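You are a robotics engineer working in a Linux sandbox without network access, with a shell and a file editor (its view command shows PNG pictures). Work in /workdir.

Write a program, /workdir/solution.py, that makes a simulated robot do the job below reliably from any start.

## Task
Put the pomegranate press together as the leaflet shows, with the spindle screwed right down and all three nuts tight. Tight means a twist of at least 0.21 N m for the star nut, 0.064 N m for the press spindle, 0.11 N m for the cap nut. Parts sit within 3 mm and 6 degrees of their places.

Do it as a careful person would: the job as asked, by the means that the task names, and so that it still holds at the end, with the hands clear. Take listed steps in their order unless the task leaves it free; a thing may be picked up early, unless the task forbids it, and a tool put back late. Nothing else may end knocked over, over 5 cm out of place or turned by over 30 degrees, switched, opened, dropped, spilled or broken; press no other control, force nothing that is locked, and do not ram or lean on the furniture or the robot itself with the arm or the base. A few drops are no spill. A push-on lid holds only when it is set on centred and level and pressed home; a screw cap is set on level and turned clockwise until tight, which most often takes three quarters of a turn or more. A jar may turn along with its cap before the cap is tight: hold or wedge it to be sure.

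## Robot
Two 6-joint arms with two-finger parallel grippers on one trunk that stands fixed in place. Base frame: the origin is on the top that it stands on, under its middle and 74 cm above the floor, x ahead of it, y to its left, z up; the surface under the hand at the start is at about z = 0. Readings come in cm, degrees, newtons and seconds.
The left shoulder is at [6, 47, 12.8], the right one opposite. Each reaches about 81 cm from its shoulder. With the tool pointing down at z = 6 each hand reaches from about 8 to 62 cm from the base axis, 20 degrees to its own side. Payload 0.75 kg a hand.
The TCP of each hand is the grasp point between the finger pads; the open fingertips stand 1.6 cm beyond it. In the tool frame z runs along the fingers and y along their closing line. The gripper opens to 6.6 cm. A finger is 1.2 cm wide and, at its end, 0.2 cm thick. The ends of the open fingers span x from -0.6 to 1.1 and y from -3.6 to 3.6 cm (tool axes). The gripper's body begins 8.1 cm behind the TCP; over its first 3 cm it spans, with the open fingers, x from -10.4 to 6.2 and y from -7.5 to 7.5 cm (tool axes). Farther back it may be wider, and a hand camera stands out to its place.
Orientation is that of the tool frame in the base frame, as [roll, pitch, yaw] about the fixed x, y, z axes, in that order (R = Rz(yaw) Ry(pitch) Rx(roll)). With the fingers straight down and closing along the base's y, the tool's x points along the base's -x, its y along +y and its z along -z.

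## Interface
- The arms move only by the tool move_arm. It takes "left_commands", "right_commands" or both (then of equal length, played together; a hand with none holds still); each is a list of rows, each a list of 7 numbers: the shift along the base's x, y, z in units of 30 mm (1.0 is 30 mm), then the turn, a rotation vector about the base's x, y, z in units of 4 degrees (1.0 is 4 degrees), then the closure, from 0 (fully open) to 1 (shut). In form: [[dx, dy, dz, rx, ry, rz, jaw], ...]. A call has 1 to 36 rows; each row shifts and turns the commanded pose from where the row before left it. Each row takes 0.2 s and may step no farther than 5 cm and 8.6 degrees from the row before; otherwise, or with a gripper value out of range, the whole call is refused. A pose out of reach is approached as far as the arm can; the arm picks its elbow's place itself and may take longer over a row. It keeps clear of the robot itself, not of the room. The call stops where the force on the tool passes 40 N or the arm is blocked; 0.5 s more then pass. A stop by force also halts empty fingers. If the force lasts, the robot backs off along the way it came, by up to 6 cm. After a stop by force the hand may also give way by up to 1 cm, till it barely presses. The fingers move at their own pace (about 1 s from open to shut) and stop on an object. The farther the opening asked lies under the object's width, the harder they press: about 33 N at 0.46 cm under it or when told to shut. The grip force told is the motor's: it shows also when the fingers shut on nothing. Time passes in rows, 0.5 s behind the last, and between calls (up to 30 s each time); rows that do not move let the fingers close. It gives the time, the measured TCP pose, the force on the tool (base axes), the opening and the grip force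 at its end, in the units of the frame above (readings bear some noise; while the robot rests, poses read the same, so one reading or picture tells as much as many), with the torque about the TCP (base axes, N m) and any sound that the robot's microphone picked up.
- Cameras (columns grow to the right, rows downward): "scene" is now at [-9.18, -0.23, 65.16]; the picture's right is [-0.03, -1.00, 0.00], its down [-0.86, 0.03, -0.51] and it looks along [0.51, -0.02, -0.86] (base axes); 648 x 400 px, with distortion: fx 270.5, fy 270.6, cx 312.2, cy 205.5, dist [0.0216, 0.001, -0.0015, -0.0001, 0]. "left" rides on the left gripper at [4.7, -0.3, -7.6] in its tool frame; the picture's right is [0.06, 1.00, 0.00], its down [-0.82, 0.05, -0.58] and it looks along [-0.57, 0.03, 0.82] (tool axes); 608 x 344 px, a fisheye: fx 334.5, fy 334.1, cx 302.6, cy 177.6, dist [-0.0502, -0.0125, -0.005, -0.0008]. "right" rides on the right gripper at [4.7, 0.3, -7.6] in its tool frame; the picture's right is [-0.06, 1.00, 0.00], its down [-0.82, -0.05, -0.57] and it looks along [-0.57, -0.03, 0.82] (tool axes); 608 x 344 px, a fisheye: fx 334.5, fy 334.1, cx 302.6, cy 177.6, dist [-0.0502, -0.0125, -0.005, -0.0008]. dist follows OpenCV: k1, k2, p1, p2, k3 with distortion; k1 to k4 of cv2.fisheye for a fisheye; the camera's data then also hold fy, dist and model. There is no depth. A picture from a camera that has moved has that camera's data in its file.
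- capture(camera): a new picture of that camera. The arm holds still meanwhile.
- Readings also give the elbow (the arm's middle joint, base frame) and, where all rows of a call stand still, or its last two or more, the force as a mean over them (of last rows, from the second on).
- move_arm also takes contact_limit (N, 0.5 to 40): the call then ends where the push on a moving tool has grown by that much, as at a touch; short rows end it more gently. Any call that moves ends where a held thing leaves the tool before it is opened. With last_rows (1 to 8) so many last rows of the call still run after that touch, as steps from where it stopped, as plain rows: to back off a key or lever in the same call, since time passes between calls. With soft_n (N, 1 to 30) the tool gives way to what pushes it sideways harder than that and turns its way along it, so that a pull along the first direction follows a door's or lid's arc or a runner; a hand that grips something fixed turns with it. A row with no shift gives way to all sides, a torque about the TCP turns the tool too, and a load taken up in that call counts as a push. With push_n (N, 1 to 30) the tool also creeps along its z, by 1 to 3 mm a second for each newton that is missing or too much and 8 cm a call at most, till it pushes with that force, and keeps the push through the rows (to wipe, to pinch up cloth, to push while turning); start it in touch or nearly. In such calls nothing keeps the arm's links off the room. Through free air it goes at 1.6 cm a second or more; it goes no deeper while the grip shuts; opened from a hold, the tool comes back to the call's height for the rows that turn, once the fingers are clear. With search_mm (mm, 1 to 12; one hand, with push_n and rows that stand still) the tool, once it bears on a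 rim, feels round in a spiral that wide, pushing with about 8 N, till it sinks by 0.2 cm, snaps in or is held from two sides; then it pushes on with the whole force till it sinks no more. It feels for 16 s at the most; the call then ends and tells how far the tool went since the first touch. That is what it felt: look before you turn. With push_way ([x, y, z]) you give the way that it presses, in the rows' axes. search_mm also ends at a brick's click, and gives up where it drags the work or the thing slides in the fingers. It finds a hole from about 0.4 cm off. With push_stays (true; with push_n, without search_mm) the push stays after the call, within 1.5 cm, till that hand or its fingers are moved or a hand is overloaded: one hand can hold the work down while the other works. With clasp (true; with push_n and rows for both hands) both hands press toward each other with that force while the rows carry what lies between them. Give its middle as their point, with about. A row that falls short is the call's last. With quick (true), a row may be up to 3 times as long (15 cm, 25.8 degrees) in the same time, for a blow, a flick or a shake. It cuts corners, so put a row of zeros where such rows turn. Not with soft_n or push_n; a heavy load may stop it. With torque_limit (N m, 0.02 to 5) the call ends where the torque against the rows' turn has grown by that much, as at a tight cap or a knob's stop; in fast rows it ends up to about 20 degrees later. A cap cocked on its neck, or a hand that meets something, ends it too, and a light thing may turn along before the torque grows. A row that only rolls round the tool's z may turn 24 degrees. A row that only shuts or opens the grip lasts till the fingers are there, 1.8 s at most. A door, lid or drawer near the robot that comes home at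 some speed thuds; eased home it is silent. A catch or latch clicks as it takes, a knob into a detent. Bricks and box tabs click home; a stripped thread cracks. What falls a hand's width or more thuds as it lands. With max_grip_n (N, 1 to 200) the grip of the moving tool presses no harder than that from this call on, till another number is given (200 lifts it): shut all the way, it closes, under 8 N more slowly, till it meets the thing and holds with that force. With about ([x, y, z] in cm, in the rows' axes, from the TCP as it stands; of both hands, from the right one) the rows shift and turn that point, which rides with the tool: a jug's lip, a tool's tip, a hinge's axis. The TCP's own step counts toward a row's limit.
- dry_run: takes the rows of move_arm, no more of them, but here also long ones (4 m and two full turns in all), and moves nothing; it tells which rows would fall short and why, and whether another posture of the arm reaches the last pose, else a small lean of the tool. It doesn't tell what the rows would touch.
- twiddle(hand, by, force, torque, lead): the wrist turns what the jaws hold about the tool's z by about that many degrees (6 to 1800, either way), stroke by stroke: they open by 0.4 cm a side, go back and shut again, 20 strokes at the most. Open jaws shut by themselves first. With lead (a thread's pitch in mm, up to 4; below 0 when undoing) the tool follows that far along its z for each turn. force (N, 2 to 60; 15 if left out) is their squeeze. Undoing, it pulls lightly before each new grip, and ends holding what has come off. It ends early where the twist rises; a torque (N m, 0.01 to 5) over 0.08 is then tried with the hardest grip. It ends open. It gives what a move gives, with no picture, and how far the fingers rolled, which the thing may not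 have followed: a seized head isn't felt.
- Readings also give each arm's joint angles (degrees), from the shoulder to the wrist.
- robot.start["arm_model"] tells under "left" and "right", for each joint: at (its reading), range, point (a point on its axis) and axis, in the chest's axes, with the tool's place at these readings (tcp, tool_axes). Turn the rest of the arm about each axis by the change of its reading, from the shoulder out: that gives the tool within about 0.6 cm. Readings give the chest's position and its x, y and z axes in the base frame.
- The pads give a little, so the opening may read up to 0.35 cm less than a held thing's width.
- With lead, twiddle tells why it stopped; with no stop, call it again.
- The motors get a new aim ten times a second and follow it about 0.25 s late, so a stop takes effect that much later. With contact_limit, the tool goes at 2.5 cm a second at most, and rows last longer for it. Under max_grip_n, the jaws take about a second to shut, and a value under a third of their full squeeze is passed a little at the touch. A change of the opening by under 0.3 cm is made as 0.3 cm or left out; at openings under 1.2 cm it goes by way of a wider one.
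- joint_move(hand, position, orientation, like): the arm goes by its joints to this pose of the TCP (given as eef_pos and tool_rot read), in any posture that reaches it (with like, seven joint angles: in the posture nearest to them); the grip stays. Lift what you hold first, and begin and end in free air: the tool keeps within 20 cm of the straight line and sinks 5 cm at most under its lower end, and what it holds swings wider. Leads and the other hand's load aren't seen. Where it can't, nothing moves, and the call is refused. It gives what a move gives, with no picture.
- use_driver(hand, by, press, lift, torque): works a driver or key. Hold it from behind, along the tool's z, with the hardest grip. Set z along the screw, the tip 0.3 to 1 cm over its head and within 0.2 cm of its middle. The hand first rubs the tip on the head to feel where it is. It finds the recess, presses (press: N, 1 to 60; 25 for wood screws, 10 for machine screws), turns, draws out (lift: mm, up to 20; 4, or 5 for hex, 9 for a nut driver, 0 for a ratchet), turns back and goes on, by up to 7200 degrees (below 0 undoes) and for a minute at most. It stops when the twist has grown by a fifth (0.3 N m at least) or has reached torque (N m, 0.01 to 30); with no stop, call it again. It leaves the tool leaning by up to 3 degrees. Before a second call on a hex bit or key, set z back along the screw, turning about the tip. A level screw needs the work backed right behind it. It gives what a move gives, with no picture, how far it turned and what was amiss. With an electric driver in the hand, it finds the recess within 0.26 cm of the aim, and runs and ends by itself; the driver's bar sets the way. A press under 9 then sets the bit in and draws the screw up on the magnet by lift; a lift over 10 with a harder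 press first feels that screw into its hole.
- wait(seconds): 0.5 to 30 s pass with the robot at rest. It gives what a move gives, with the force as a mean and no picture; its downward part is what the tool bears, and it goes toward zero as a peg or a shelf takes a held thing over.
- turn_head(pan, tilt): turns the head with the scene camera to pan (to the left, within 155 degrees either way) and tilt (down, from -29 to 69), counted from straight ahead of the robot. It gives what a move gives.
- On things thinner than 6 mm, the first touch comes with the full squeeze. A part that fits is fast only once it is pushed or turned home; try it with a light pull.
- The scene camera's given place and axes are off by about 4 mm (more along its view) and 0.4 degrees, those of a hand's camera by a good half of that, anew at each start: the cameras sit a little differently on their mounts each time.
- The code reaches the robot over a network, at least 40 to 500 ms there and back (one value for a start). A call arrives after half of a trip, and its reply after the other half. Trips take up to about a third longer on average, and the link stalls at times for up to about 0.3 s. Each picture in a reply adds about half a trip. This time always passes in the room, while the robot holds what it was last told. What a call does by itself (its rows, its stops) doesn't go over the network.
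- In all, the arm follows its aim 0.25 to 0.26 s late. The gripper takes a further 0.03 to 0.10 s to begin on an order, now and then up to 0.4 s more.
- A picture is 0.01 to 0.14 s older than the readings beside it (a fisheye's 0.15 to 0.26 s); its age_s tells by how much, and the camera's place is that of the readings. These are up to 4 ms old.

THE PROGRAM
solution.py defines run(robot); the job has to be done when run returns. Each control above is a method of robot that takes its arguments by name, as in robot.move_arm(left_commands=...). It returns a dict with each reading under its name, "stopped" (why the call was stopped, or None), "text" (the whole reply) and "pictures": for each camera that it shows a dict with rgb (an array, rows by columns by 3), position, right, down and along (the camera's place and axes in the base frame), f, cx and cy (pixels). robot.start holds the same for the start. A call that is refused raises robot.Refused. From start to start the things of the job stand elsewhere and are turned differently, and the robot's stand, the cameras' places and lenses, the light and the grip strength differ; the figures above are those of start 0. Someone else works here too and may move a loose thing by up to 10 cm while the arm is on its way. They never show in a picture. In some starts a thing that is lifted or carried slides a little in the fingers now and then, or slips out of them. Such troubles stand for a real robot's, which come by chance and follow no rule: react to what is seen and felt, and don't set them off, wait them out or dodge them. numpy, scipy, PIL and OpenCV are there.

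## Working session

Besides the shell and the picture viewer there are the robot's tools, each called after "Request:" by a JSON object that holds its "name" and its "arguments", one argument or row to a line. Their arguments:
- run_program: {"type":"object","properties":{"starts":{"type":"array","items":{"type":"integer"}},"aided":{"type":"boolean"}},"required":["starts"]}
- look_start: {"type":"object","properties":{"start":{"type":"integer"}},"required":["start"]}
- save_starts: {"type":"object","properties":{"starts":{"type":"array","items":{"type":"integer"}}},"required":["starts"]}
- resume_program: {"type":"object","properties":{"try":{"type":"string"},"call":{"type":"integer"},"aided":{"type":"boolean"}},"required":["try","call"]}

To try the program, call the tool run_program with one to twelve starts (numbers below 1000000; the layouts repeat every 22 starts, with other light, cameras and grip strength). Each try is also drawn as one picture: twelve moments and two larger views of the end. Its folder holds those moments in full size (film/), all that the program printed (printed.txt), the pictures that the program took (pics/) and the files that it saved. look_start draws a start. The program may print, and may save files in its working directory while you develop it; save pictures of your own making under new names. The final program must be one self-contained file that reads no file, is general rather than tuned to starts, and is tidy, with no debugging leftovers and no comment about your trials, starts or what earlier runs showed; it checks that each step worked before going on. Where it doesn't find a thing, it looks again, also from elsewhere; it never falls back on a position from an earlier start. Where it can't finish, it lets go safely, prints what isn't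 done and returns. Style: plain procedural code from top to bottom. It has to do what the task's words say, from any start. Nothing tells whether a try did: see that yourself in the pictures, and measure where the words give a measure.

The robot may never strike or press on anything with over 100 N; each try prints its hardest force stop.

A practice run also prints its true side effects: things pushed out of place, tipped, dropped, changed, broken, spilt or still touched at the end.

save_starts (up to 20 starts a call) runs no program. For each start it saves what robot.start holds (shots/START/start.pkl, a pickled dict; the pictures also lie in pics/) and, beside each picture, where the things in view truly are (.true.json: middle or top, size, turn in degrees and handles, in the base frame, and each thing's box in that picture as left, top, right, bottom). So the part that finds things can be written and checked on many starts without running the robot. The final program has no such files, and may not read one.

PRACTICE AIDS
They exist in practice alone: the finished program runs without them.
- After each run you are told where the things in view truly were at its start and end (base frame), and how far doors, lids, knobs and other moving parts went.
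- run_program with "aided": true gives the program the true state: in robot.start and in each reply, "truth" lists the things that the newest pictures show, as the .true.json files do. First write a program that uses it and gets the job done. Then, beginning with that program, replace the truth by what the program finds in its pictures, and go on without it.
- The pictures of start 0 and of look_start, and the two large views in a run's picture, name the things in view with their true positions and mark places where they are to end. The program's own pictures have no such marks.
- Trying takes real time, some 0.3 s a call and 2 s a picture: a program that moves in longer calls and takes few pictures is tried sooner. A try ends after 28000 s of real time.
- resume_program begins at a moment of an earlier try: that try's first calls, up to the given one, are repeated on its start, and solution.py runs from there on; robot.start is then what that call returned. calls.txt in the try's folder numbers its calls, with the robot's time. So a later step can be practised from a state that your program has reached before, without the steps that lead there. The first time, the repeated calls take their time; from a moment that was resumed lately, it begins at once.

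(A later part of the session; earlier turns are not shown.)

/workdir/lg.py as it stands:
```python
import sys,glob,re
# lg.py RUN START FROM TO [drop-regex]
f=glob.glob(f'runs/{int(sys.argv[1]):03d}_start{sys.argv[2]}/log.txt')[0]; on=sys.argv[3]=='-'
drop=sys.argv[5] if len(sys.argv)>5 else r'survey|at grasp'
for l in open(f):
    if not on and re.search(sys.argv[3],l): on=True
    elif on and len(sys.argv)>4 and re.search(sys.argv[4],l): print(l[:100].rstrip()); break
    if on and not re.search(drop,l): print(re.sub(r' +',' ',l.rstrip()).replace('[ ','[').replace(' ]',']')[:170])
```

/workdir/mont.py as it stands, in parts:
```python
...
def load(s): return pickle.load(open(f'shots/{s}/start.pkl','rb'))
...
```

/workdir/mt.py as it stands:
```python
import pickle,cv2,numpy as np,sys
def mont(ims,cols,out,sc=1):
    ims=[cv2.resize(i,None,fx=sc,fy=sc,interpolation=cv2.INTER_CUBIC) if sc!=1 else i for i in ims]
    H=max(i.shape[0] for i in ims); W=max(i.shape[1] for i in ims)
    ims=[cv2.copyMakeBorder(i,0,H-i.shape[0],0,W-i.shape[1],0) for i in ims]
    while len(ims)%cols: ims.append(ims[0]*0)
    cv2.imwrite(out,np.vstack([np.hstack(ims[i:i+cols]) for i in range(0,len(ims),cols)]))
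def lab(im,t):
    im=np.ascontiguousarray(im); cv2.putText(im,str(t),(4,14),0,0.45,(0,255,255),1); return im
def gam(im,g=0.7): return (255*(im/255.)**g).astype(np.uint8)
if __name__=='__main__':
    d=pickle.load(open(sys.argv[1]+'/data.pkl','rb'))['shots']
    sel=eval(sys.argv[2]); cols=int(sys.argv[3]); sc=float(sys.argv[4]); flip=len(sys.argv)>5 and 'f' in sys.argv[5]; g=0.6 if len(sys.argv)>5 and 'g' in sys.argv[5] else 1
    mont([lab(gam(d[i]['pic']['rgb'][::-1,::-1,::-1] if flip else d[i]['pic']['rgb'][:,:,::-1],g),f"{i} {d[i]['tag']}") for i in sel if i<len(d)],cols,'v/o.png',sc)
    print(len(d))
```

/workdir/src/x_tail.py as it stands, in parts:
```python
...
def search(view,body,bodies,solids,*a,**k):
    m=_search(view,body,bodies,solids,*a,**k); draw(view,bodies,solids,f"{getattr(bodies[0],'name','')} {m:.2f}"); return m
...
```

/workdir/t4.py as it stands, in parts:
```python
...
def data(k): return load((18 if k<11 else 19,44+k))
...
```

```bash
cd /workdir && cat > q17.py <<'EOF'
import glob,re,sys
want=sys.argv[1]; runs=sys.argv[2].split(',')
STEPS = ["ready","cup", "catcher", "pan", "disc", "basket", "plunger", "tube 1", "tube 2", "bar", "washer 1", "washer 2","star 1", "star 2", "spindle", "grip", "cap"]
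for r in runs:
  for f in sorted(glob.glob(f'runs/0{r}_start*/log.txt')):
    L=open(f).read().split('\n'); cur=None; out=[]
    for l in L:
        m=re.match(r'== (.*) call',l)
        if m:
            if out: print(f[5:17],cur,' '.join(out))
            out=[]; i=STEPS.index(m[1]); cur=STEPS[i+1] if i+1<len(STEPS) else None; seated=False; continue
        if cur and cur.startswith(want) and len(out)<int(sys.argv[3]):
            l=re.sub(r'\s+',' ',l).strip()
            if l.startswith('est-true'): out.append('E'+re.search(r'\[.*?\]',l)[0])
            if l.startswith('down'): out.append('D'+l[5:].split(' [')[0].replace(' ','/')+re.search(r'\[.*?\]',l)[0])
            if l.startswith('threaded'): out.append('T'+l[9:].split(' yaw')[0])
            if l.startswith('seated') and not seated: out.append('S'+l.split('| true')[-1].split(' yaw')[0]); seated=True
            if l.startswith('Trouble'): out.append(l[9:40])
    if out: print(f[5:17],cur,' '.join(out))
EOF
python q17.py star 27,30,32 6 | cut -c1-190
```

```text
027_start112 star 1 E[ 0.07 -0.02 0.09] D0.6/0.13/0.85[-0. 0.2] S [-6.81 0.09 18.5 ] tilt 0
027_start112 star 2 E[-0.07 -0. 0.09] D0.6/0.13/0.89[-0.07 0.05] S [ 6.83 -0.12 18.5 ] tilt 0
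027_start114 star 1 E[0.13 0.08 0.03] D0.6/0.13/0.76[-0.19 0.15] S [-6.72 -0.03 18.5 ] tilt 0
027_start114 star 2 E[-0.14 0.11 0.09] D0.6/0.13/0.89[-0.01 -0.13] S [ 6.79 -0.06 18.5 ] tilt 0
027_start116 star 1 E[ 0.09 -0.1 0.04] D0.6/0.13/0.83[0.04 0.01] S [-6.8 -0.1 18.5] tilt 0
027_start116 star 2 E[ 0.02 -0.08 -0.03] D0.6/0.13/0.79[0.09 0.05] S [ 6.76 0.08 18.5 ] tilt 0
027_start121 star 1 E[-0.02 0.11 0.01] D0.6/0.13/0.79[-0.06 -0.11] S [-6.83 -0.04 18.5 ] tilt 0
027_start121 star 2 E[-0.05 0.11 0.07] D0.6/0.13/0.85[-0.04 -0.13] S [ 6.79 0.05 18.5 ] tilt 0
027_start124 star 1 E[0.06 0.07 0.02] D0.6/0.13/1.27[0.03 0.06] D0.6/0.22/1.25[0.03 0.01] D0.6/0.33/0.78[-0.26 0.26] S [-6.82 0.02 18.5 ] tilt 0
027_start124 star 2 E[0.06 0.09 0. ] D0.6/0.13/1.34[-0.04 -0.09] D0.6/0.22/1.3[-0.26 -0.2 ] D0.6/0.33/0.79[-0.19 0.26] S [ 6.79 -0.12 18.5 ] tilt 0
027_start129 star 1 E[0.04 0.04 0.08] D0.6/0.13/0.84[ 0.04 -0.16] S [-6.79 0.05 18.5 ] tilt 0
027_start129 star 2 E[-0.03 0.05 0.06] D0.6/0.13/1.23[-0.18 -0.06] D0.6/0.22/0.67[ 0.08 -0.23] S [ 6.73 0.06 18.5 ] tilt 0
030_start132 star 1 E[-0.1 0.1 0.07] D0.6/0.13/0.88[ 0.13 -0.12] S [-6.8 0. 18.5] tilt 0
030_start132 star 2 E[-0.03 0.09 0.02] D0.6/0.13/0.82[-0.02 0.03] S [ 6.8 0. 18.5] tilt 0
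030_start133 star 1 E[-0.04 0.01 0.05] D0.6/0.13/0.83[0.02 0.1 ] S [-6.79 -0.07 18.5 ] tilt 0
030_start133 star 2 E[0.1 0.01 0.01] D0.6/0.13/0.85[-0. 0.16] S [ 6.76 0. 18.5 ] tilt 0
030_start134 star 1 E[ 0.01 -0.04 0.06] D0.6/0.13/0.82[ 0.18 -0.1 ] S [-6.87 -0.03 18.5 ] tilt 0
030_start134 star 2 E[-0.06 0.09 0.1 ] D0.6/0.13/0.95[-0.06 -0.03] S [ 6.78 -0.04 18.5 ] tilt 0
030_start135 star 1 E[0.04 0. 0. ] D0.6/0.13/0.85[0.27 0.01] S [-6.8 0. 18.5] tilt 0
030_start135 star 2 E[ 0.03 -0.04 0.05] D0.6/0.13/0.86[0.02 0.01] S [ 6.86 -0.12 18.5 ] tilt 0
030_start136 star 1 E[-0.03 0.02 0.03] D0.6/0.13/0.84[-0.25 -0.13] S [-6.73 0.07 18.5 ] tilt 0
030_start136 star 2 E[-0.04 0.08 -0.02] D0.6/0.13/0.82[-0.08 -0.14] S [ 6.89 -0.06 18.5 ] tilt 0
030_start137 star 1 E[ 0.04 0. -0.05] D0.6/0.13/0.76[0.03 0.05] S [-6.8 -0.02 18.5 ] tilt 0
030_start137 star 2 E[-0.1 0.11 0.06] D0.6/0.13/0.75[-0.08 0.18] S [ 6.82 -0.12 18.5 ] tilt 0
030_start138 star 1 E[ 0.03 -0.04 -0.04] D0.6/0.13/0.81[-0.02 0.03] S [-6.8 0. 18.5] tilt 0
030_start138 star 2 E[ 0.08 -0.13 0.04] D0.6/0.13/1.16[-0.07 -0.03] E[ 0.01 -0.19 -0.05] D0.6/0.13/1.22[-0.09 0.03] E[ 0.11 -0.15 -0.07] D0.6/0.13/1.05[0.14 0.04]
030_start139 star 1 E[-0.08 0.05 0.1 ] D0.6/0.13/0.86[ 0.05 -0.19] S [-6.78 -0.09 18.5 ] tilt 0
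030_start139 star 2 E[-0.1 -0.03 0.05] D0.6/0.13/0.79[-0.07 0.07] S [ 6.78 0.03 18.5 ] tilt 0
030_start140 star 1 E[-0.07 -0.02 0.12] D0.6/0.13/0.89[ 0.09 -0.06] S [-6.84 0.02 18.5 ] tilt 0
030_start140 star 2 E[0.01 0.05 0.01] D0.6/0.13/0.79[ 0.07 -0.08] S [ 6.76 0.08 18.5 ] tilt 0
030_start142 star 1 E[ 0. -0.01 0.01] D0.6/0.13/0.79[ 0.09 -0.01] S [-6.8 0.03 18.5 ] tilt 0
030_start142 star 2 E[ 0.01 -0.03 0. ] D0.6/0.13/0.74[-0.05 0.05] S [ 6.78 0.02 18.5 ] tilt 0
030_start144 star 1 E[ 0.12 -0.07 0.04] D0.6/0.13/0.81[0.2 0.09] S [-6.8 -0.01 18.5 ] tilt 0
030_start144 star 2 E[ 0.11 -0.17 0.05] D0.6/0.13/0.86[ 0.06 -0.06] S [ 6.8 0.01 18.5 ] tilt 0
032_start163 star 1 E[-0.13 0.13 -0.06] D0.6/0.13/0.69[-0.08 -0.05] S [-6.82 -0.12 18.5 ] tilt 0 the fingers did not close on th no free way to a pose. no free way to a pose.
032_start165 star 1 E[-0.09 0.12 0. ] D0.6/0.13/0.83[ 0.01 -0.19] S [-6.73 -0.04 18.5 ] tilt 0
032_start165 star 2 E[-0.12 0.03 0.01] D0.6/0.13/0.91[-0.13 -0.21] S [ 6.89 0.04 18.5 ] tilt 0
032_start166 star 1 E[ 0.09 -0.01 0.1 ] D0.6/0.13/1.35[-0.01 -0.14] D0.6/0.22/0.69[ 0.07 -0.17] S [-7.07 -0.3 18.62] tilt 30
032_start166 star 2 E[ 0.05 -0.07 0.05] D0.6/0.13/0.81[0.02 0.02] S [ 6.82 0.03 18.5 ] tilt 0
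032_start167 star 1 E[ 0.02 -0.04 0.05] D0.6/0.13/0.98[-0.2 0.07] S [21.44 -3.81 0. ] tilt 0 the star 1 is not on its seat. the star 1 is not to be found. the star 1 is not to be found.
032_start168 star 1 E[-0.05 -0.05 0.13] D0.6/0.13/0.94[ 0.11 -0.02] S [-6.72 0.03 18.5 ] tilt 0
032_start168 star 2 E[-0.07 0.05 0.03] D0.6/0.13/0.82[ 0.17 -0.08] S [ 6.73 -0. 18.5 ] tilt 0
032_start169 star 1 E[-0.03 0.19 0.13] D0.6/0.13/1.43[-0.05 -0.07] D0.6/0.22/0.9[-0.3 0.2] S [-6.89 -0.04 18.5 ] tilt 0
032_start169 star 2 E[ 0.04 0.05 -0.01] D0.6/0.13/0.99[-0.13 -0.05] S [ 6.33 -0.88 19.1 ] tilt 90 the star 2 is not on its seat. the star 2 can't be taken that  the star 2 is not where it wa
032_start170 star 1 E[-0.06 -0.04 0.1 ] D0.6/0.13/0.83[ 0.09 -0.1 ] S [-6.85 0.01 18.5 ] tilt 0
032_start170 star 2 E[-0.06 -0.01 0.07] D0.6/0.13/0.82[0.24 0. ] S [ 6.81 -0.02 18.5 ] tilt 0
032_start171 star 1 E[-0.05 0.12 0.05] D0.6/0.13/0.84[-0.15 0.09] S [-6.8 0. 18.5] tilt 0
032_start171 star 2 the star 2 can't be taken that  E[-0.08 -0.01 -0.07] D0.6/0.13/1.26[-0.01 0.02] D0.6/0.22/0.76[0.14 0.26] S [ 6.86 0.08 18.5 ] tilt 0
032_start172 star 1 the star 1 is not where it was  E[ 0.02 -0.03 0.02] D0.6/0.13/0.8[0.13 0.09] S [-6.76 -0.04 18.5 ] tilt 0
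032_start172 star 2 E[ 0.08 -0.04 -0.04] D0.6/0.13/0.81[ 0.08 -0.16] S [ 6.83 0.05 18.5 ] tilt 0
032_start174 star 1 E[ 0.03 -0.03 -0.02] D0.6/0.13/0.77[-0.11 -0.1 ] S [-6.8 0.09 18.5 ] tilt 0
032_start174 star 2 E[ 0.15 -0.07 0.01] D0.6/0.13/0.72[-0.15 0.09] S [ 6.69 0.06 18.5 ] tilt 0
032_start175 star 1 E[ 0.07 -0.06 0.06] D0.6/0.13/0.85[ 0.19 -0.13] S [-6.82 0.02 18.5 ] tilt 0
032_start175 star 2 E[-0.11 0.12 -0.01] D0.6/0.13/0.81[0.06 0.11] S [ 6.78 0.03 18.5 ] tilt 0
```

```bash
cd /workdir && cat fm.py; grep -n "== washer 2" runs/032_start167/log.txt runs/032_start166/log.txt; python - <<'EOF'
import pickle,numpy as np
for s,a,b in ((167,618,631),(169,681,694)):
    L=pickle.load(open(f'runs/032_start{s}/data.pkl','rb'))['log']
    for i in range(a,b):
        n,kw,r=L[i]
        print(s,i+1,n,len(kw.get('right_commands',[])),r.get('right_eef_pos'),r.get('right_tool_rot'),r.get('right_force'),r.get('right_finger_gap'),r.get('right_finger_force'))
EOF
python fm.py 32,167 '[132,133,134,135]' 2 0.7
```

```text
import sys,cv2,glob
from mt import mont
a=sys.argv[1].split(',');run=glob.glob(f'runs/{int(a[0]):03d}_start'+(a[1] if len(a)>1 else '*'))[0]; sel=eval(sys.argv[2]); cols=int(sys.argv[3]) if len(sys.argv)>3 else 2; sc=float(sys.argv[4]) if len(sys.argv)>4 else .75
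ims=[cv2.imread(f'{run}/fits/{i:03d}.jpg') for i in sel]; ims=[i for i in ims if i is not None]
mont([cv2.resize(i,None,fx=sc,fy=sc,interpolation=cv2.INTER_AREA) for i in ims],cols,'v/o.png')
runs/032_start167/log.txt:284:== washer 2 call 602 shot 128 t=1581.5
runs/032_start166/log.txt:258:== washer 2 call 519 shot 117 t=1263.2
167 619 move_arm 7 [32.69, -2.79, 21.06] [-179.0, -0.9, 8.2] [0.5, 2.6, 0.2] 2.98 19.4
167 620 capture 0 None None None None None
167 621 move_arm 5 [32.7, -2.75, 21.05] [-178.6, -1.2, 8.2] [3.2, 6.1, 1.4] 2.98 19.7
167 622 move_arm 5 [32.72, -2.78, 21.28] [-178.5, -1.4, 8.2] [-3.0, -4.1, -3.8] 2.98 19.2
167 623 move_arm 5 [32.72, -2.78, 21.43] [-178.5, -1.5, 8.2] [-1.5, -2.9, -1.8] 2.98 19.6
167 624 move_arm 5 [32.73, -2.8, 21.57] [-178.5, -1.6, 8.2] [2.0, 4.3, 2.3] 2.98 19.4
167 625 move_arm 5 [32.68, -2.8, 21.35] [-178.8, -1.3, 8.2] [2.0, 4.0, 2.4] 2.98 19.4
167 626 move_arm 35 [32.89, -2.88, 20.63] [180.0, -0.6, 8.0] [-1.8, -3.9, 2.4] 2.93 17.3
167 627 move_arm 1 [32.89, -2.89, 20.94] [-179.8, -0.8, 8.0] [-1.4, -4.0, -2.1] 2.93 17.3
167 628 move_arm 2 [32.92, -2.8, 20.95] [-179.6, -0.9, 8.0] [3.7, 6.6, 3.3] 4.43 0.1
167 629 move_arm 9 [32.98, -2.74, 23.94] [-179.6, -1.0, 7.9] [-1.7, -2.3, -1.5] 4.43 0.0
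167 630 capture 0 None None None None None
167 631 move_arm 24 [30.09, -6.52, 28.42] [-180.0, 2.1, -121.4] [4.0, 6.1, 5.8] 4.43 0.1
169 682 move_arm 8 [28.31, -16.88, 22.52] [-178.6, 2.4, 4.1] [0.9, 1.1, -1.2] 3.0 17.4
169 683 capture 0 None None None None None
169 684 move_arm 6 [28.07, -16.62, 21.59] [-178.8, 2.7, 4.0] [-1.2, -1.3, -1.8] 3.0 17.5
169 685 capture 0 None None None None None
169 686 move_arm 5 [28.08, -16.62, 21.4] [-179.4, 2.5, 4.0] [-1.3, -2.5, -3.0] 3.0 17.8
169 687 move_arm 5 [28.09, -16.61, 21.42] [-179.4, 2.5, 4.0] [-1.8, 0.3, -1.7] 3.0 17.7
169 688 move_arm 5 [28.09, -16.61, 21.42] [-179.4, 2.5, 4.0] [-0.3, -1.6, -1.3] 3.0 18.2
169 689 move_arm 5 [28.08, -16.62, 21.42] [-179.4, 2.5, 4.0] [-0.2, 0.5, 0.7] 3.0 18.0
169 690 move_arm 5 [28.08, -16.62, 21.43] [-179.4, 2.5, 4.0] [-0.3, 0.3, -1.8] 3.0 17.7
169 691 move_arm 35 [28.17, -16.5, 20.8] [179.7, 3.5, 3.9] [-2.6, -3.4, 6.9] 3.0 18.1
169 692 move_arm 1 [28.17, -16.5, 20.8] [179.7, 3.5, 3.9] [-0.9, -0.5, -1.3] 3.0 18.2
169 693 move_arm 2 [28.21, -16.53, 20.79] [179.6, 3.4, 3.9] [2.0, 1.9, 1.3] 4.41 0.0
169 694 move_arm 9 [28.31, -16.53, 23.74] [179.5, 3.4, 4.4] [0.8, 0.5, 1.0] 4.41 0.3
```

View /workdir/v/o.png

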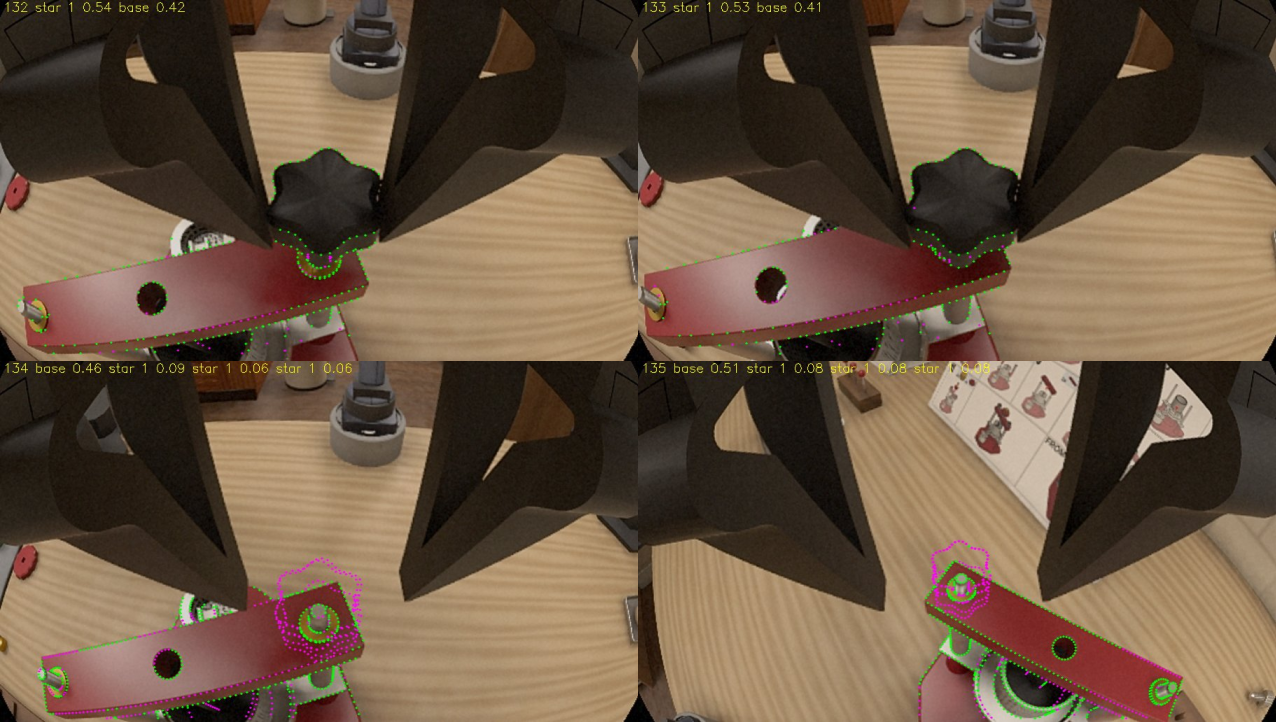

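```bash
cd /workdir && python lg.py 32 173 '== bar' 'zzz' 'survey|sweep' | cut -c1-170 | head -100
```

```text
== bar call 473 shot 103 t=1160.8
 grasp 1.98
 look 0.47 0.8 [0.57 0.22 -0.04] 0
 look 0.42 0.8 [0.02 0.02 0.01] 0
 look 0.46 0.77 [-0. 0. 0.03] 0
 at grasp [0.03 0.01 -0.06] [-0.03 0. 0.02 -0.13 -0.18 -0.15]
 gap 1.43 33.0
 held 0.47 14 [-0.01 -0. -0.01 0. -0. 0.1]
 line up 0.45 [0.46 -0. 1.31 0.16 179.84 -0.]
 held 0.45 14 [-0.01 -0. 0. -0. -0.01 0.1]
 est-true (mid) [-0.04 -0.08 -0.04] tilt 0.3 0.0 yaw
 down 0.8 0.13 1.31 [-0.03 -0.09] [-1.9, -2.8, 6.9]
 down 0.8 0.22 0.54 [-0.02 0.16] [-3.5, -8.9, -0.7]
 held 0.33 26 [-0.01 0.01 -0.01 -0.02 -0.02 -0.25]
 threaded 0.33 [-1. -1.] 2.5 | true [-6.8 0.04 18.11] tilt 22 yaw 159 base [27.8 -6.7 8.]
 down 0.3 0 0.48 [-0.05 0.15] [2.4, 4.0, 4.7]
 held 0.53 26 [0.04 -0.01 0.09 -0.04 -15.03 0.25]
 threaded 0.53 [-0.99 -0.99] 15.1 | true [-6.79 0.05 18.01] tilt 19 yaw 159 base [27.8 -6.7 8.]
 held 0.43 2 [-0.01 0. 0.03 -0.01 -0.03 -0.02]
 line up 0.45 [0.45 0. 1.2 0.28 164.76 0.11]
 held 0.55 2 [0.01 -0. 0. -0.01 -0.03 0.18]
 est-true (mid) [-0.15 -0.1 0.06] tilt 0.3 6.0 yaw
 down 0.8 0.13 0.91 [0.06 0.15] [-1.2, -1.0, 1.5]
 held 0.53 2 [-0. -0. -0. -0.02 -0.02 0.12]
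 threaded 0.53 [-0.63 -0.63] 2.2 | true [-6.79 0.06 18.3] tilt 8 yaw 159 base [27.8 -6.7 8.]
 down 0.3 0 0.83 [0.06 0.16] [1.6, 5.0, 3.8]
 down 0.3 0.22 0.82 [0.07 0.12] [-0.8, -3.2, 11.8]
 down 0.3 0.33 0.82 [0.08 0.02] [-1.8, -3.5, 5.2]
 down 0.3 0.45 0.81 [0.16 -0.13] [-0.4, -0.7, 7.4]
 held 0.54 2 [0. 0.01 -0. -0.01 -0.03 -0.18]
 line up 0.43 [0.44 0. 1.19 0.44 164.69 0.19]
 held 0.56 2 [0. -0. -0.02 -0.02 -0.02 0.07]
 est-true (mid) [-0.13 -0.15 -0.05] tilt 0.1 6.0 yaw
 down 0.8 0.13 1.47 [0. -0.03] [-1.5, -5.9, 9.1]
 down 0.8 0.22 1.42 [0.06 -0.31] [-0.8, 0.0, 7.6]
 down 0.8 0.33 1.34 [0.11 -0.34] [0.9, 2.4, 12.4]
 held 0.58 2 [-0.01 -0.01 0.03 0. -0.03 0.33]
 line up 0.45 [0.45 -0. 1.18 1. 164.63 0.28]
 held 0.6 2 [-0.01 0. 0.03 -0.01 -0.03 -0.03]
 est-true (mid) [-0.02 -0.03 -0.06] tilt 0.2 15.0 yaw
 down 0.8 0.13 0.76 [-0.19 0.11] [0.5, -3.6, 0.8]
 held 0.59 2 [-0.01 0. 0.06 -0.01 -0.04 -0.04]
 threaded 0.59 [-0.71 -0.71] 2.2 | true [-6.89 0.01 18.3] tilt 17 yaw 160 base [27.7 -6.6 6.]
 down 0.3 0 0.76 [-0.2 0.09] [4.5, 4.0, 6.3]
 down 0.3 0.22 0.76 [-0.2 0.09] [0.8, -4.4, 6.7]
 down 0.3 0.33 0.76 [-0.21 0.08] [1.3, -0.6, 9.0]
 down 0.3 0.45 0.76 [-0.23 0.01] [0.6, -1.5, 8.4]
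 held 0.54 2 [-0. -0.01 0. -0.01 -0.02 0.25]
 line up 0.44 [0.49 -0. 1.1 1.27 164.53 0.35]
 held 0.58 2 [-0. 0. 0.01 -0.01 -0.03 0.06]
 est-true (mid) [-0. 0.06 0.06] tilt 0.5 15.0 yaw
 down 0.8 0.13 1.5 [-0.1 -0.1] [-0.9, -4.3, 7.8]
 down 0.8 0.22 1.5 [-0.11 -0.08] [-0.5, -1.4, 7.4]
 down 0.8 0.33 1.39 [-0.09 -0.23] [0.3, 0.5, 7.5]
 held 0.59 2 [-0. -0. 0. -0. -0. 0.04]
 line up 0.45 [0.49 -0. 1.09 1.41 164.49 0.39]
 held 0.55 2 [-0. -0.01 0.02 -0.01 -0.04 0.33]
 est-true (mid) [0.01 0.04 0.04] tilt 0.2 21.0 yaw
 down 0.8 0.13 1.03 [0.07 -0.09] [-2.1, 0.2, 3.1]
 held 0.59 2 [0. 0. 0. -0. -0. -0.02]
 threaded 0.59 [-0.5 -0.5] 1.6 | true [-6.8 -0.11 18.51] tilt 22 yaw 160 base [27.7 -6.5 6.]
 down 0.3 0 0.89 [0.06 -0.07] [1.9, 5.4, 4.9]
 down 0.3 0.22 0.88 [0.07 -0.08] [-2.0, -2.0, 9.2]
 down 0.3 0.33 0.88 [0.08 -0.09] [-0.5, 0.1, 9.9]
 down 0.3 0.45 0.87 [0.15 -0.19] [-0.2, 1.1, 11.6]
 held 0.52 2 [0. 0. -0.01 -0.01 -0.03 -0.]
 line up 0.48 [0.5 -0.01 1.08 1.85 164.42 0.47]
 held 0.6 2 [-0. 0. -0. -0. -0.04 0.09]
 est-true (mid) [-0.02 -0.06 -0.02] tilt 0.2 21.0 yaw
 down 0.8 0.13 0.93 [-0.08 -0.09] [-1.7, -0.9, 0.7]
 held 0.6 2 [0. 0. 0.02 -0.01 -0.04 0.06]
 threaded 0.6 [-0.57 -0.57] 1.6 | true [-6.79 -0.01 18.41] tilt 22 yaw 161 base [27.6 -6.5 6.]
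 down 0.3 0 0.86 [-0.06 -0.03] [2.5, 6.7, 5.6]
 down 0.3 0.22 0.85 [-0.09 -0.05] [-0.2, -0.6, 7.8]
 down 0.3 0.33 0.86 [-0.08 -0.04] [-0.5, -2.5, 2.6]
 down 0.3 0.45 0.88 [0.11 -0.16] [-1.8, 0.3, 5.1]
 held 0.52 2 [0. 0. -0.01 -0.01 -0.03 0.01]
 line up 0.48 [0.5 -0. 1.07 2.07 164.31 0.54]
 held 0.57 2 [-0. 0. -0.01 -0. -0.04 0.06]
 est-true (mid) [-0.06 0.02 -0.07] tilt 0.3 21.0 yaw
 down 0.8 0.13 1.38 [0.03 -0.06] [-0.2, -1.2, 7.3]
 down 0.8 0.22 1.36 [0.06 -0.19] [-2.5, -2.9, 3.0]
 down 0.8 0.33 1.11 [0.2 -0.08] [-3.7, -5.7, 3.0]
 held 0.58 2 [0. 0. 0.01 -0.01 -0.04 0.05]
 threaded 0.58 [-0.4 -0.4] 3.1 | true [-6.79 -0.06 18.61] tilt 23 yaw 163 base [27.4 -6.2 4.]
Trouble: the washer 1 does not go into its place.
 ? call 605 shot 129 t 1650.7 est [19.64 -6.02 21.2] [([20.6, -6.7, 18.6], 23), ([41.4, -44.9, 1.6], 0)]
 held 0.49 2 [-0. -0. 0.02 0. -0.03 0.14]
 line up 0.47 [0.51 -0. 1.05 2.44 164.2 0.61]
 held 0.63 2 [-0. 0.01 -0.02 -0.01 -0.04 -0.12]
 est-true (mid) [-0.15 0.01 0.05] tilt 0.1 19.0 yaw
 down 0.8 0.13 1.55 [0.07 0.13] [-3.5, -5.1, 13.1]
 down 0.8 0.22 0.97 [0.2 0.05] [-3.4, -9.4, 3.0]
 held 0.6 2 [-0. 0.01 0.05 -0. -0.03 -0.21]
 threaded 0.6 [-0.49 -0.49] 3.0 | true [-6.78 0.01 18.4] tilt 16 yaw -10 base [27.4 -6.2 4.]
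 down 0.3 0 0.91 [0.21 0.06] [-0.8, 4.5, 10.4]
 down 0.3 0.22 0.92 [0.2 0.05] [-3.9, -7.4, 8.7]
 down 0.3 0.33 0.93 [0.19 0.05] [-4.1, -5.3, 8.9]
 down 0.3 0.45 0.92 [0.19 0.04] [-1.8, 0.3, 13.3]
 held 0.56 2 [-0.01 -0.01 -0. 0. -0.04 0.35]
```

```bash
cd /workdir && grep -E "sweep|spindle|rack" runs/032_start174/log.txt | grep -v survey | uniq -c | cut -c1-150 | head -40; python q17.py washer 30,32 7 | cut -c1-230
```

```text
      2   sweep ['spindle'] {}
      1   sweep ['spindle'] {'spindle': 0.18}
      1   rack 0.38 [ 0.44 -1.01 -0.06 -0.08  0.3  -2.07]
      1   spindle 0.26 [ 46.29 -38.     2.08] 79
      1   rack 0.36 [-0.03  0.04 -0.04  0.04  0.21  0.05]
      1   spindle 0.29 [ 47.38 -38.06   2.08] 107
      1   sweep ['spindle'] {}
      1   sweep ['spindle'] {'spindle': 0.17}
      1   spindle 0.37 [ 60.4  -34.78   1.3 ] 3
      1   spindle 0.49 [ 60.4  -35.09   1.3 ] 1
      4   sweep ['spindle'] {}
      1   sweep ['spindle'] {'spindle': 0.15}
      1   rack 0.28 [-0.19 -0.87 -0.02  0.01  0.07 -1.36]
      1   spindle 0.48 [ 60.54 -35.11   1.3 ] 2
      1   rack 0.32 [ 0.28 -0.82  0.02 -0.02  0.04 -1.25]
      1   spindle 0.56 [ 60.36 -35.11   1.3 ] 2
      1   rack 0.14 [-0.   -0.19 -0.    0.   -0.    1.84]
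      1   spindle 0.38 [ 60.4  -35.12   1.3 ] 1
      1   rack 0.32 [ 0.59 -0.6  -0.   -0.02 -0.   -0.93]
      1   spindle 0.44 [ 60.4  -35.06   1.3 ] 2
      1 Trouble: the spindle is not where it was seen.
     28   sweep ['spindle'] {}
      1 Trouble: the spindle is not to be found.
     28   sweep ['spindle'] {}
      1 Trouble: the spindle is not to be found.
     28   sweep ['spindle'] {}
      1 Trouble: the spindle is not to be found.
      4   sweep ['spindle'] {}
      1   sweep ['spindle'] {'spindle': 0.16}
      1   rack 0.26 [-0.33 -0.86  0.    0.01  0.01 -1.82]
      1   spindle 0.49 [ 60.34 -35.18   1.3 ] 2
      1   rack 0.3 [ 0.44 -0.66 -0.02 -0.01  0.1  -1.82]
      1   spindle 0.57 [ 60.4  -35.12   1.3 ] 2
      1   rack 0.28 [ 0.71 -0.39 -0.   -0.01 -0.01  0.01]
      1   spindle 0.33 [ 60.43 -35.18   1.3 ] 1
      1   rack 0.33 [ 0.59 -0.67 -0.   -0.02 -0.   -1.29]
      1   spindle 0.5 [ 60.44 -35.06   1.3 ] 0
      1 Trouble: the spindle is not where it was seen.
      4   sweep ['spindle'] {}
      1   sweep ['spindle'] {'spindle': 0.15}
030_start132 washer 1 E[-0.11 0.14 -0.05] D0.8/0.13/0.72[-0.07 -0.12] D0.3/0/0.4[-0.05 -0.12] S [-6.8 -0.1 17.6] tilt 0
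030_start132 washer 2 E[-0.1 0.12 -0. ] D0.8/0.13/1.39[-0.02 0.07] E[-0.06 0.06 -0.08] D0.8/0.13/1.42[0.04 0.08] E[-0.07 0.07 -0.04] D0.8/0.13/1.42[ 0.01 -0. ] E[-0.02 0.1 0.06]
030_start133 washer 1 E[-0.04 0.04 0.05] D0.8/0.13/0.77[ 0.08 -0.01] D0.3/0/0.61[ 0.07 -0.08] S [-6.78 0.03 17.6 ] tilt 0
030_start133 washer 2 E[ 0.01 -0.04 -0.08] D0.8/0.13/1.09[0.01 0.1 ] D0.3/0/0.56[0.06 0.15] S [ 6.79 0.01 17.6 ] tilt 0
030_start134 washer 1 E[ 0.04 -0.05 -0.06] D0.8/0.13/1.41[-0.02 -0.12] E[ 0.05 -0.06 -0.1 ] D0.8/0.13/1.42[-0.06 -0.08] E[ 0.09 -0.02 -0.05] D0.8/0.13/0.84[ 0.08 -0.07] D0.3/0/0.63[ 0.13 -0.05]
030_start134 washer 2 E[-0.03 0.02 -0.03] D0.8/0.13/0.94[-0.09 -0.01] D0.3/0/0.61[-0.06 -0.03] S [ 6.77 0. 17.6 ] tilt 0
030_start135 washer 1 E[-0.05 0.09 -0.07] D0.8/0.13/1.45[-0.1 -0.03] E[-0.04 0.07 -0. ] D0.8/0.13/1.55[-0.11 -0.01] E[0.01 0.05 0.13] D0.8/0.13/0.84[ 0.1 -0.02] D0.3/0/0.74[ 0.12 -0.04]
030_start135 washer 2 E[-0.07 0.13 0.05] D0.8/0.13/0.7[-0.03 -0.17] D0.3/0/0.55[ 0.03 -0.13] S [ 6.8 0. 17.6] tilt 0
030_start136 washer 1 E[-0.04 0.02 -0.01] D0.8/0.13/1.46[-0.02 0.05] E[-0.06 0.04 -0.07] D0.8/0.13/1.46[0.04 0.13] E[-0.08 0.01 -0.1 ] D0.8/0.13/1.42[ 0.02 -0.07] E[-0.02 0. -0.12]
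030_start136 washer 2 E[-0.03 0.11 -0.05] D0.8/0.13/0.91[-0.01 0.04] D0.3/0/0.32[ 0.04 -0.01] S [ 6.89 -0.06 17.6 ] tilt 0
030_start137 washer 1 E[ 0.06 0. -0.13] D0.8/0.13/0.71[-0.03 0.04] D0.3/0/0.5[-0.08 0.08] S [-6.81 -0.12 17.6 ] tilt 0
030_start137 washer 2 E[ 0.02 0.05 -0.07] D0.8/0.13/1.33[-0.02 -0.06] E[ 0.06 0.08 -0.09] D0.8/0.13/1.32[-0.07 -0.08] E[ 0.03 0.07 -0.12] D0.8/0.13/1.33[-0.03 -0.17] E[ 0. 0.11 -0.08]
030_start138 washer 1 E[ 0.06 -0.05 -0.07] D0.8/0.13/1.42[-0.04 0.11] E[ 0.06 -0.03 -0.04] D0.8/0.13/0.84[0.12 0.02] D0.3/0/0.46[0.09 0.02] S [-6.8 0. 17.6] tilt 0
030_start138 washer 2 E[ 0.02 0.04 -0.15] D0.8/0.13/1.29[-0.1 -0.04] E[ 0.01 0.05 -0.15] D0.8/0.13/1.34[ 0.01 -0.03] E[ 0.12 -0.01 -0.32] D0.8/0.13/1.18[ 0.06 -0.07] E[ 0.17 0.04 -0.24]
030_start139 washer 1 E[-0.1 0.06 -0.03] D0.8/0.13/0.72[-0.16 -0.11] D0.3/0/0.51[-0.17 -0.13] S [-6.69 0.02 17.6 ] tilt 0
030_start139 washer 2 E[-0.11 0.05 -0.06] D0.8/0.13/1.39[-0.05 0.03] E[-0.14 0.08 -0.06] D0.8/0.13/0.62[-0.15 0. ] D0.3/0/0.29[-0.15 0.04] S [ 6.89 -0.06 17.6 ] tilt 0
030_start140 washer 1 E[-0.05 0.06 -0.03] D0.8/0.13/1.43[-0.2 0. ] E[ 0. 0.03 -0.04] D0.8/0.13/1.43[-0.14 0.01] E[-0.08 0.01 -0.04] D0.8/0.13/1.44[ 0.03 -0.09] E[-0.03 0.03 -0.05]
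030_start140 washer 2 E[-0.08 -0.03 -0.08] D0.8/0.13/0.77[-0.05 -0.09] D0.3/0/0.57[-0.12 -0.08] S [ 6.86 0.08 17.6 ] tilt 0
030_start141 washer 1 E[ 0.1 0. -0.07] D0.8/0.13/0.93[0.19 0.07] D0.3/0/0.92[0.19 0.06] D0.3/0.22/0.77[0.19 0.05] D0.3/0.33/0.66[0.17 0.08] Sseated 0.11@0.05 0.12@0.29 0.09@1.35 [0.05 0.08] the washer 1 is not on its seat
030_start142 washer 1 E[ 0.07 -0.17 0.13] D0.8/0.13/1.56[ 0.09 -0.1 ] E[ 0.06 -0.18 0.05] D0.8/0.13/1.52[ 0.08 -0.1 ] E[-0.03 -0.09 0.08] D0.8/0.13/1.51[ 0.11 -0.1 ] E[-0.09 -0.11 -0.02]
030_start142 washer 2 E[ 0.03 -0.05 -0.03] D0.8/0.13/0.82[0.01 0.07] D0.3/0/0.44[-0.01 0.06] S [ 6.78 0.02 17.6 ] tilt 0
030_start144 washer 1 E[ 0.05 -0.09 -0.09] D0.8/0.13/0.51[ 0.05 -0.09] D0.3/0/0.43[-0. -0.05] S [-6.76 0.08 17.6 ] tilt 1
030_start144 washer 2 E[ 0.13 0.02 -0.11] D0.8/0.13/0.9[0.01 0. ] D0.3/0/0.44[0.07 0.06] S [ 6.71 0.06 17.6 ] tilt 0
032_start163 washer 1 E[ 0.03 0.07 -0.17] D0.8/0.13/1.27[-0.08 -0.09] D0.8/0.22/0.87[-0.04 -0.17] T0.43 [-0.6 -0.6] 1.7 | true [-6.72 -0.1 18.6 ] tilt 1 D0.3/0/0.56[-0.04 -0.2 ] T0.36 [-0.93 -0.93] 0.8 | true [-6.72 -0.1 18.3 ] ti
032_start163 washer 2 E[-0.12 0.04 -0.03] D0.8/0.13/0.85[-0.12 -0.05] T0.23 [-0.65 -0.65] 1.6 | true [ 6.89 -0.01 18.4 ] tilt 2 D0.3/0/0.51[-0.09 -0.11] T0.19 [-0.96 -0.96] 0.4 | true [ 6.79 -0.02 18.1 ] tilt 1 S [ 6.8 -0.02 17.6 
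032_start165 washer 1 E[-0.1 0.02 -0.07] D0.8/0.13/0.89[-0.07 -0.13] T0.25 [-0.68 -0.68] 1.1 | true [-6.73 -0.04 18.4 ] tilt 1 D0.3/0/0.58[-0.07 -0.13] T0.33 [-0.99 -0.99] 0.4 | true [-6.73 -0.04 18.1 ] tilt 1 S [-6.73 -0.04 17.6 
032_start165 washer 2 E[-0.04 0.08 -0.04] D0.8/0.13/0.93[-0.01 -0.01] T0.26 [-0.62 -0.62] 1.7 | true [ 6.88 -0.05 18.4 ] tilt 1 D0.3/0/0.63[-0.01 -0.03] T0.22 [-0.93 -0.93] 0.6 | true [ 6.88 -0.15 18.2 ] tilt 1 S [ 6.88 -0.06 17.6
032_start166 washer 1 E[ 0.02 -0.01 -0.11] D0.8/0.13/1.1[ 0.01 -0.09] T0.44 [-0.43 -0.43] 1.6 | true [-6.88 0.07 18.7 ] tilt 2 E[ 0.14 -0.07 -0.06] D0.8/0.13/1.36[ 0.11 -0.03] D0.8/0.22/0.76[ 0.09 -0. ] T0.34 [-0.76 -0.76] 1.7 | t
032_start166 washer 2 E[ 0.04 0.04 -0.09] D0.8/0.13/0.71[ 0.08 -0.06] T0.42 [-0.78 -0.78] 2.5 | true [ 6.72 0.07 18.3 ] tilt 2 D0.3/0/0.37[ 0.15 -0.07] T0.32 [-1.14 -1.14] 0.3 | true [ 6.68 -0.01 17.9 ] tilt 1 S [ 6.77 -0.06 17.6 
032_start167 washer 1 E[ 0.13 -0.03 -0.02] D0.8/0.13/1.49[-0.02 -0.09] D0.8/0.22/0.74[0.14 0.03] T0.22 [-0.77 -0.77] 3.1 | true [-6.74 -0.03 18.2 ] tilt 5 D0.3/0/0.77[0.15 0.01] D0.3/0.22/0.47[0.16 0.02] T0.2 [-1.04 -1.04] 0.3 | t
032_start167 washer 2 E[ 0. -0. -0.03] D0.8/0.13/1.41[-0.01 -0.08] D0.8/0.22/1.4[ 0.01 -0.11] D0.8/0.33/1.35[ 0.07 -0.11] E[-0.02 0.08 -0.04] D0.8/0.13/1.4[-0. -0.04] D0.8/0.22/1.39[-0.02 -0.02]
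032_start168 washer 1 E[-0.03 -0.1 0.03] D0.8/0.13/0.98[ 0.05 -0.05] T0.22 [-0.53 -0.53] 2.1 | true [-6.82 0.02 18.4 ] tilt 3 D0.3/0/0.7[ 0.03 -0.04] T0.21 [-0.8 -0.8] 0.3 | true [-6.83 0.12 18.1 ] tilt 1 S [-6.82 0.02 17.6 ] tilt
032_start168 washer 2 E[ 0.1 -0.11 -0.13] D0.8/0.13/1.1[ 0.02 -0.08] T0.33 [-0.38 -0.38] 9.7 | true [ 6.8 0.15 18.82] tilt 36 E[ 0.09 -0.06 -0.1 ] D0.8/0.13/1.03[ 0.19 -0.1 ] T0.31 [-0.49 -0.49] 1.8 | true [ 6.72 -0.05 18.61] tilt
032_start169 washer 1 E[0.11 0.12 0.15] D0.8/0.13/0.81[0.08 0.05] T0.27 [-0.64 -0.64] 1.1 | true [-6.89 -0.05 18.2 ] tilt 1 D0.3/0/0.53[0.05 0.04] T0.17 [-0.96 -0.96] 0.1 | true [-6.89 -0.04 17.9 ] tilt 0 S [-6.89 -0.04 17.6 ] til
032_start169 washer 2 E[-0.06 -0.02 -0.21] D0.8/0.13/0.81[0.03 0.14] T0.39 [-0.71 -0.71] 2.4 | true [ 6.7 0.01 18.5 ] tilt 3 D0.3/0/0.33[0.01 0.12] T0.3 [-1.2 -1.2] 0.2 | true [ 6.71 0.02 18. ] tilt 1 S [ 6.71 0.02 17.6 ] tilt 0
032_start170 washer 1 E[-0.03 0.01 0. ] D0.8/0.13/0.89[0.02 0.1 ] T0.27 [-0.59 -0.59] 2.3 | true [-6.75 -0. 18.4 ] tilt 2 D0.3/0/0.46[-0.06 0.11] T0.19 [-1.02 -1.02] 0.2 | true [-6.75 -0. 18. ] tilt 1 S [-6.75 -0. 17.6 ] tilt 0
032_start170 washer 2 E[-0.06 0.01 0.01] D0.8/0.13/0.75[ 0.13 -0.01] T0.32 [-0.72 -0.72] 2.6 | true [ 6.82 0.08 18.3 ] tilt 3 D0.3/0/0.66[ 0.11 -0.01] T0.26 [-0.82 -0.82] 0.1 | true [ 6.83 0.07 18.2 ] tilt 0 S [ 6.83 0.07 17.6 ] t
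032_start171 washer 1 E[ 0.08 -0.03 0.01] D0.8/0.13/1.52[ 0.01 -0.11] D0.8/0.22/1.54[-0. -0.24] D0.8/0.33/1.51[-0.11 -0.33] E[ 0.04 0.03 -0.02] D0.8/0.13/1.48[ 0.04 -0.18] D0.8/0.22/0.85[ 0.12 -0.01]
032_start171 washer 2 E[ 0.07 0.08 -0.11] D0.8/0.13/1.01[-0.03 0.01] T0.23 [-0.52 -0.52] 2.1 | true [ 6.8 0. 18.6] tilt 2 D0.3/0/0.52[-0.01 0.03] T0.19 [-1.03 -1.03] 0.2 | true [ 6.8 0. 18.1] tilt 0 S [ 6.8 0. 17.6] tilt 0
032_start172 washer 1 E[-0.01 0.13 -0.1 ] D0.8/0.13/0.78[-0.07 -0.17] T0.2 [-0.73 -0.73] 2.0 | true [-6.67 -0.06 18.3 ] tilt 2 D0.3/0/0.37[-0.09 -0.15] T0.23 [-1.12 -1.12] 0.4 | true [-6.66 -0.06 17.9 ] tilt 1 S [-6.76 -0.04 17.6 
032_start172 washer 2 E[-0.01 0.16 -0.06] D0.8/0.13/0.78[-0.07 0.04] T0.28 [-0.73 -0.73] 2.1 | true [ 6.8 -0.04 18.4 ] tilt 2 D0.3/0/0.61[-0.05 0.04] T0.26 [-0.88 -0.88] 0.1 | true [ 6.8 -0.05 18.2 ] tilt 0 S [ 6.8 -0.04 17.6 ] ti
032_start173 washer 1 E[-0.04 -0.08 -0.04] D0.8/0.13/1.31[-0.03 -0.09] D0.8/0.22/0.54[-0.02 0.16] T0.33 [-1. -1.] 2.5 | true [-6.8 0.04 18.11] tilt 22 D0.3/0/0.48[-0.05 0.15] T0.53 [-0.99 -0.99] 15.1 | true [-6.79 0.05 18.01] tilt
032_start174 washer 1 E[ 0.04 -0.01 -0.14] D0.8/0.13/1.02[-0.06 0.08] T0.35 [-0.46 -0.46] 1.2 | true [-6.8 0.1 18.7] tilt 1 D0.3/0/0.37[-0.05 0.2 ] T0.29 [-1.1 -1.1] 0.2 | true [-6.77 0. 18. ] tilt 0 S [-6.9 0.06 17.6 ] tilt 0
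032_start174 washer 2 E[-0.04 -0. -0.12] D0.8/0.13/0.5[-0.17 0.11] T0.42 [-0.96 -0.96] 8.2 | true [ 6.74 -0.07 18.2 ] tilt 10 D0.3/0/0.24[-0.18 0.07] T0.38 [-1.22 -1.22] 9.2 | true [ 6.74 -0.07 17.9 ] tilt 11 E[ 0.01 0.09 -0.16] D
032_start175 washer 1 E[ 0.06 -0.07 -0.01] D0.8/0.13/0.98[0.15 0.08] T0.49 [-0.46 -0.46] 2.2 | true [-6.82 0.02 18.5 ] tilt 2 D0.3/0/0.52[0.12 0.07] T0.31 [-0.9 -0.9] 0.2 | true [-6.82 0.02 18.1 ] tilt 1 S [-6.82 0.02 17.6 ] tilt 
032_start175 washer 2 E[ 0.02 -0.04 -0.04] D0.8/0.13/0.73[-0.03 0.06] T0.29 [-0.76 -0.76] 2.4 | true [ 6.73 0. 18.3 ] tilt 2 D0.3/0/0.56[0.02 0.06] T0.27 [-0.93 -0.93] 0.3 | true [ 6.83 0.01 18.1 ] tilt 1 S [ 6.73 -0. 17.6 ] tilt 
```

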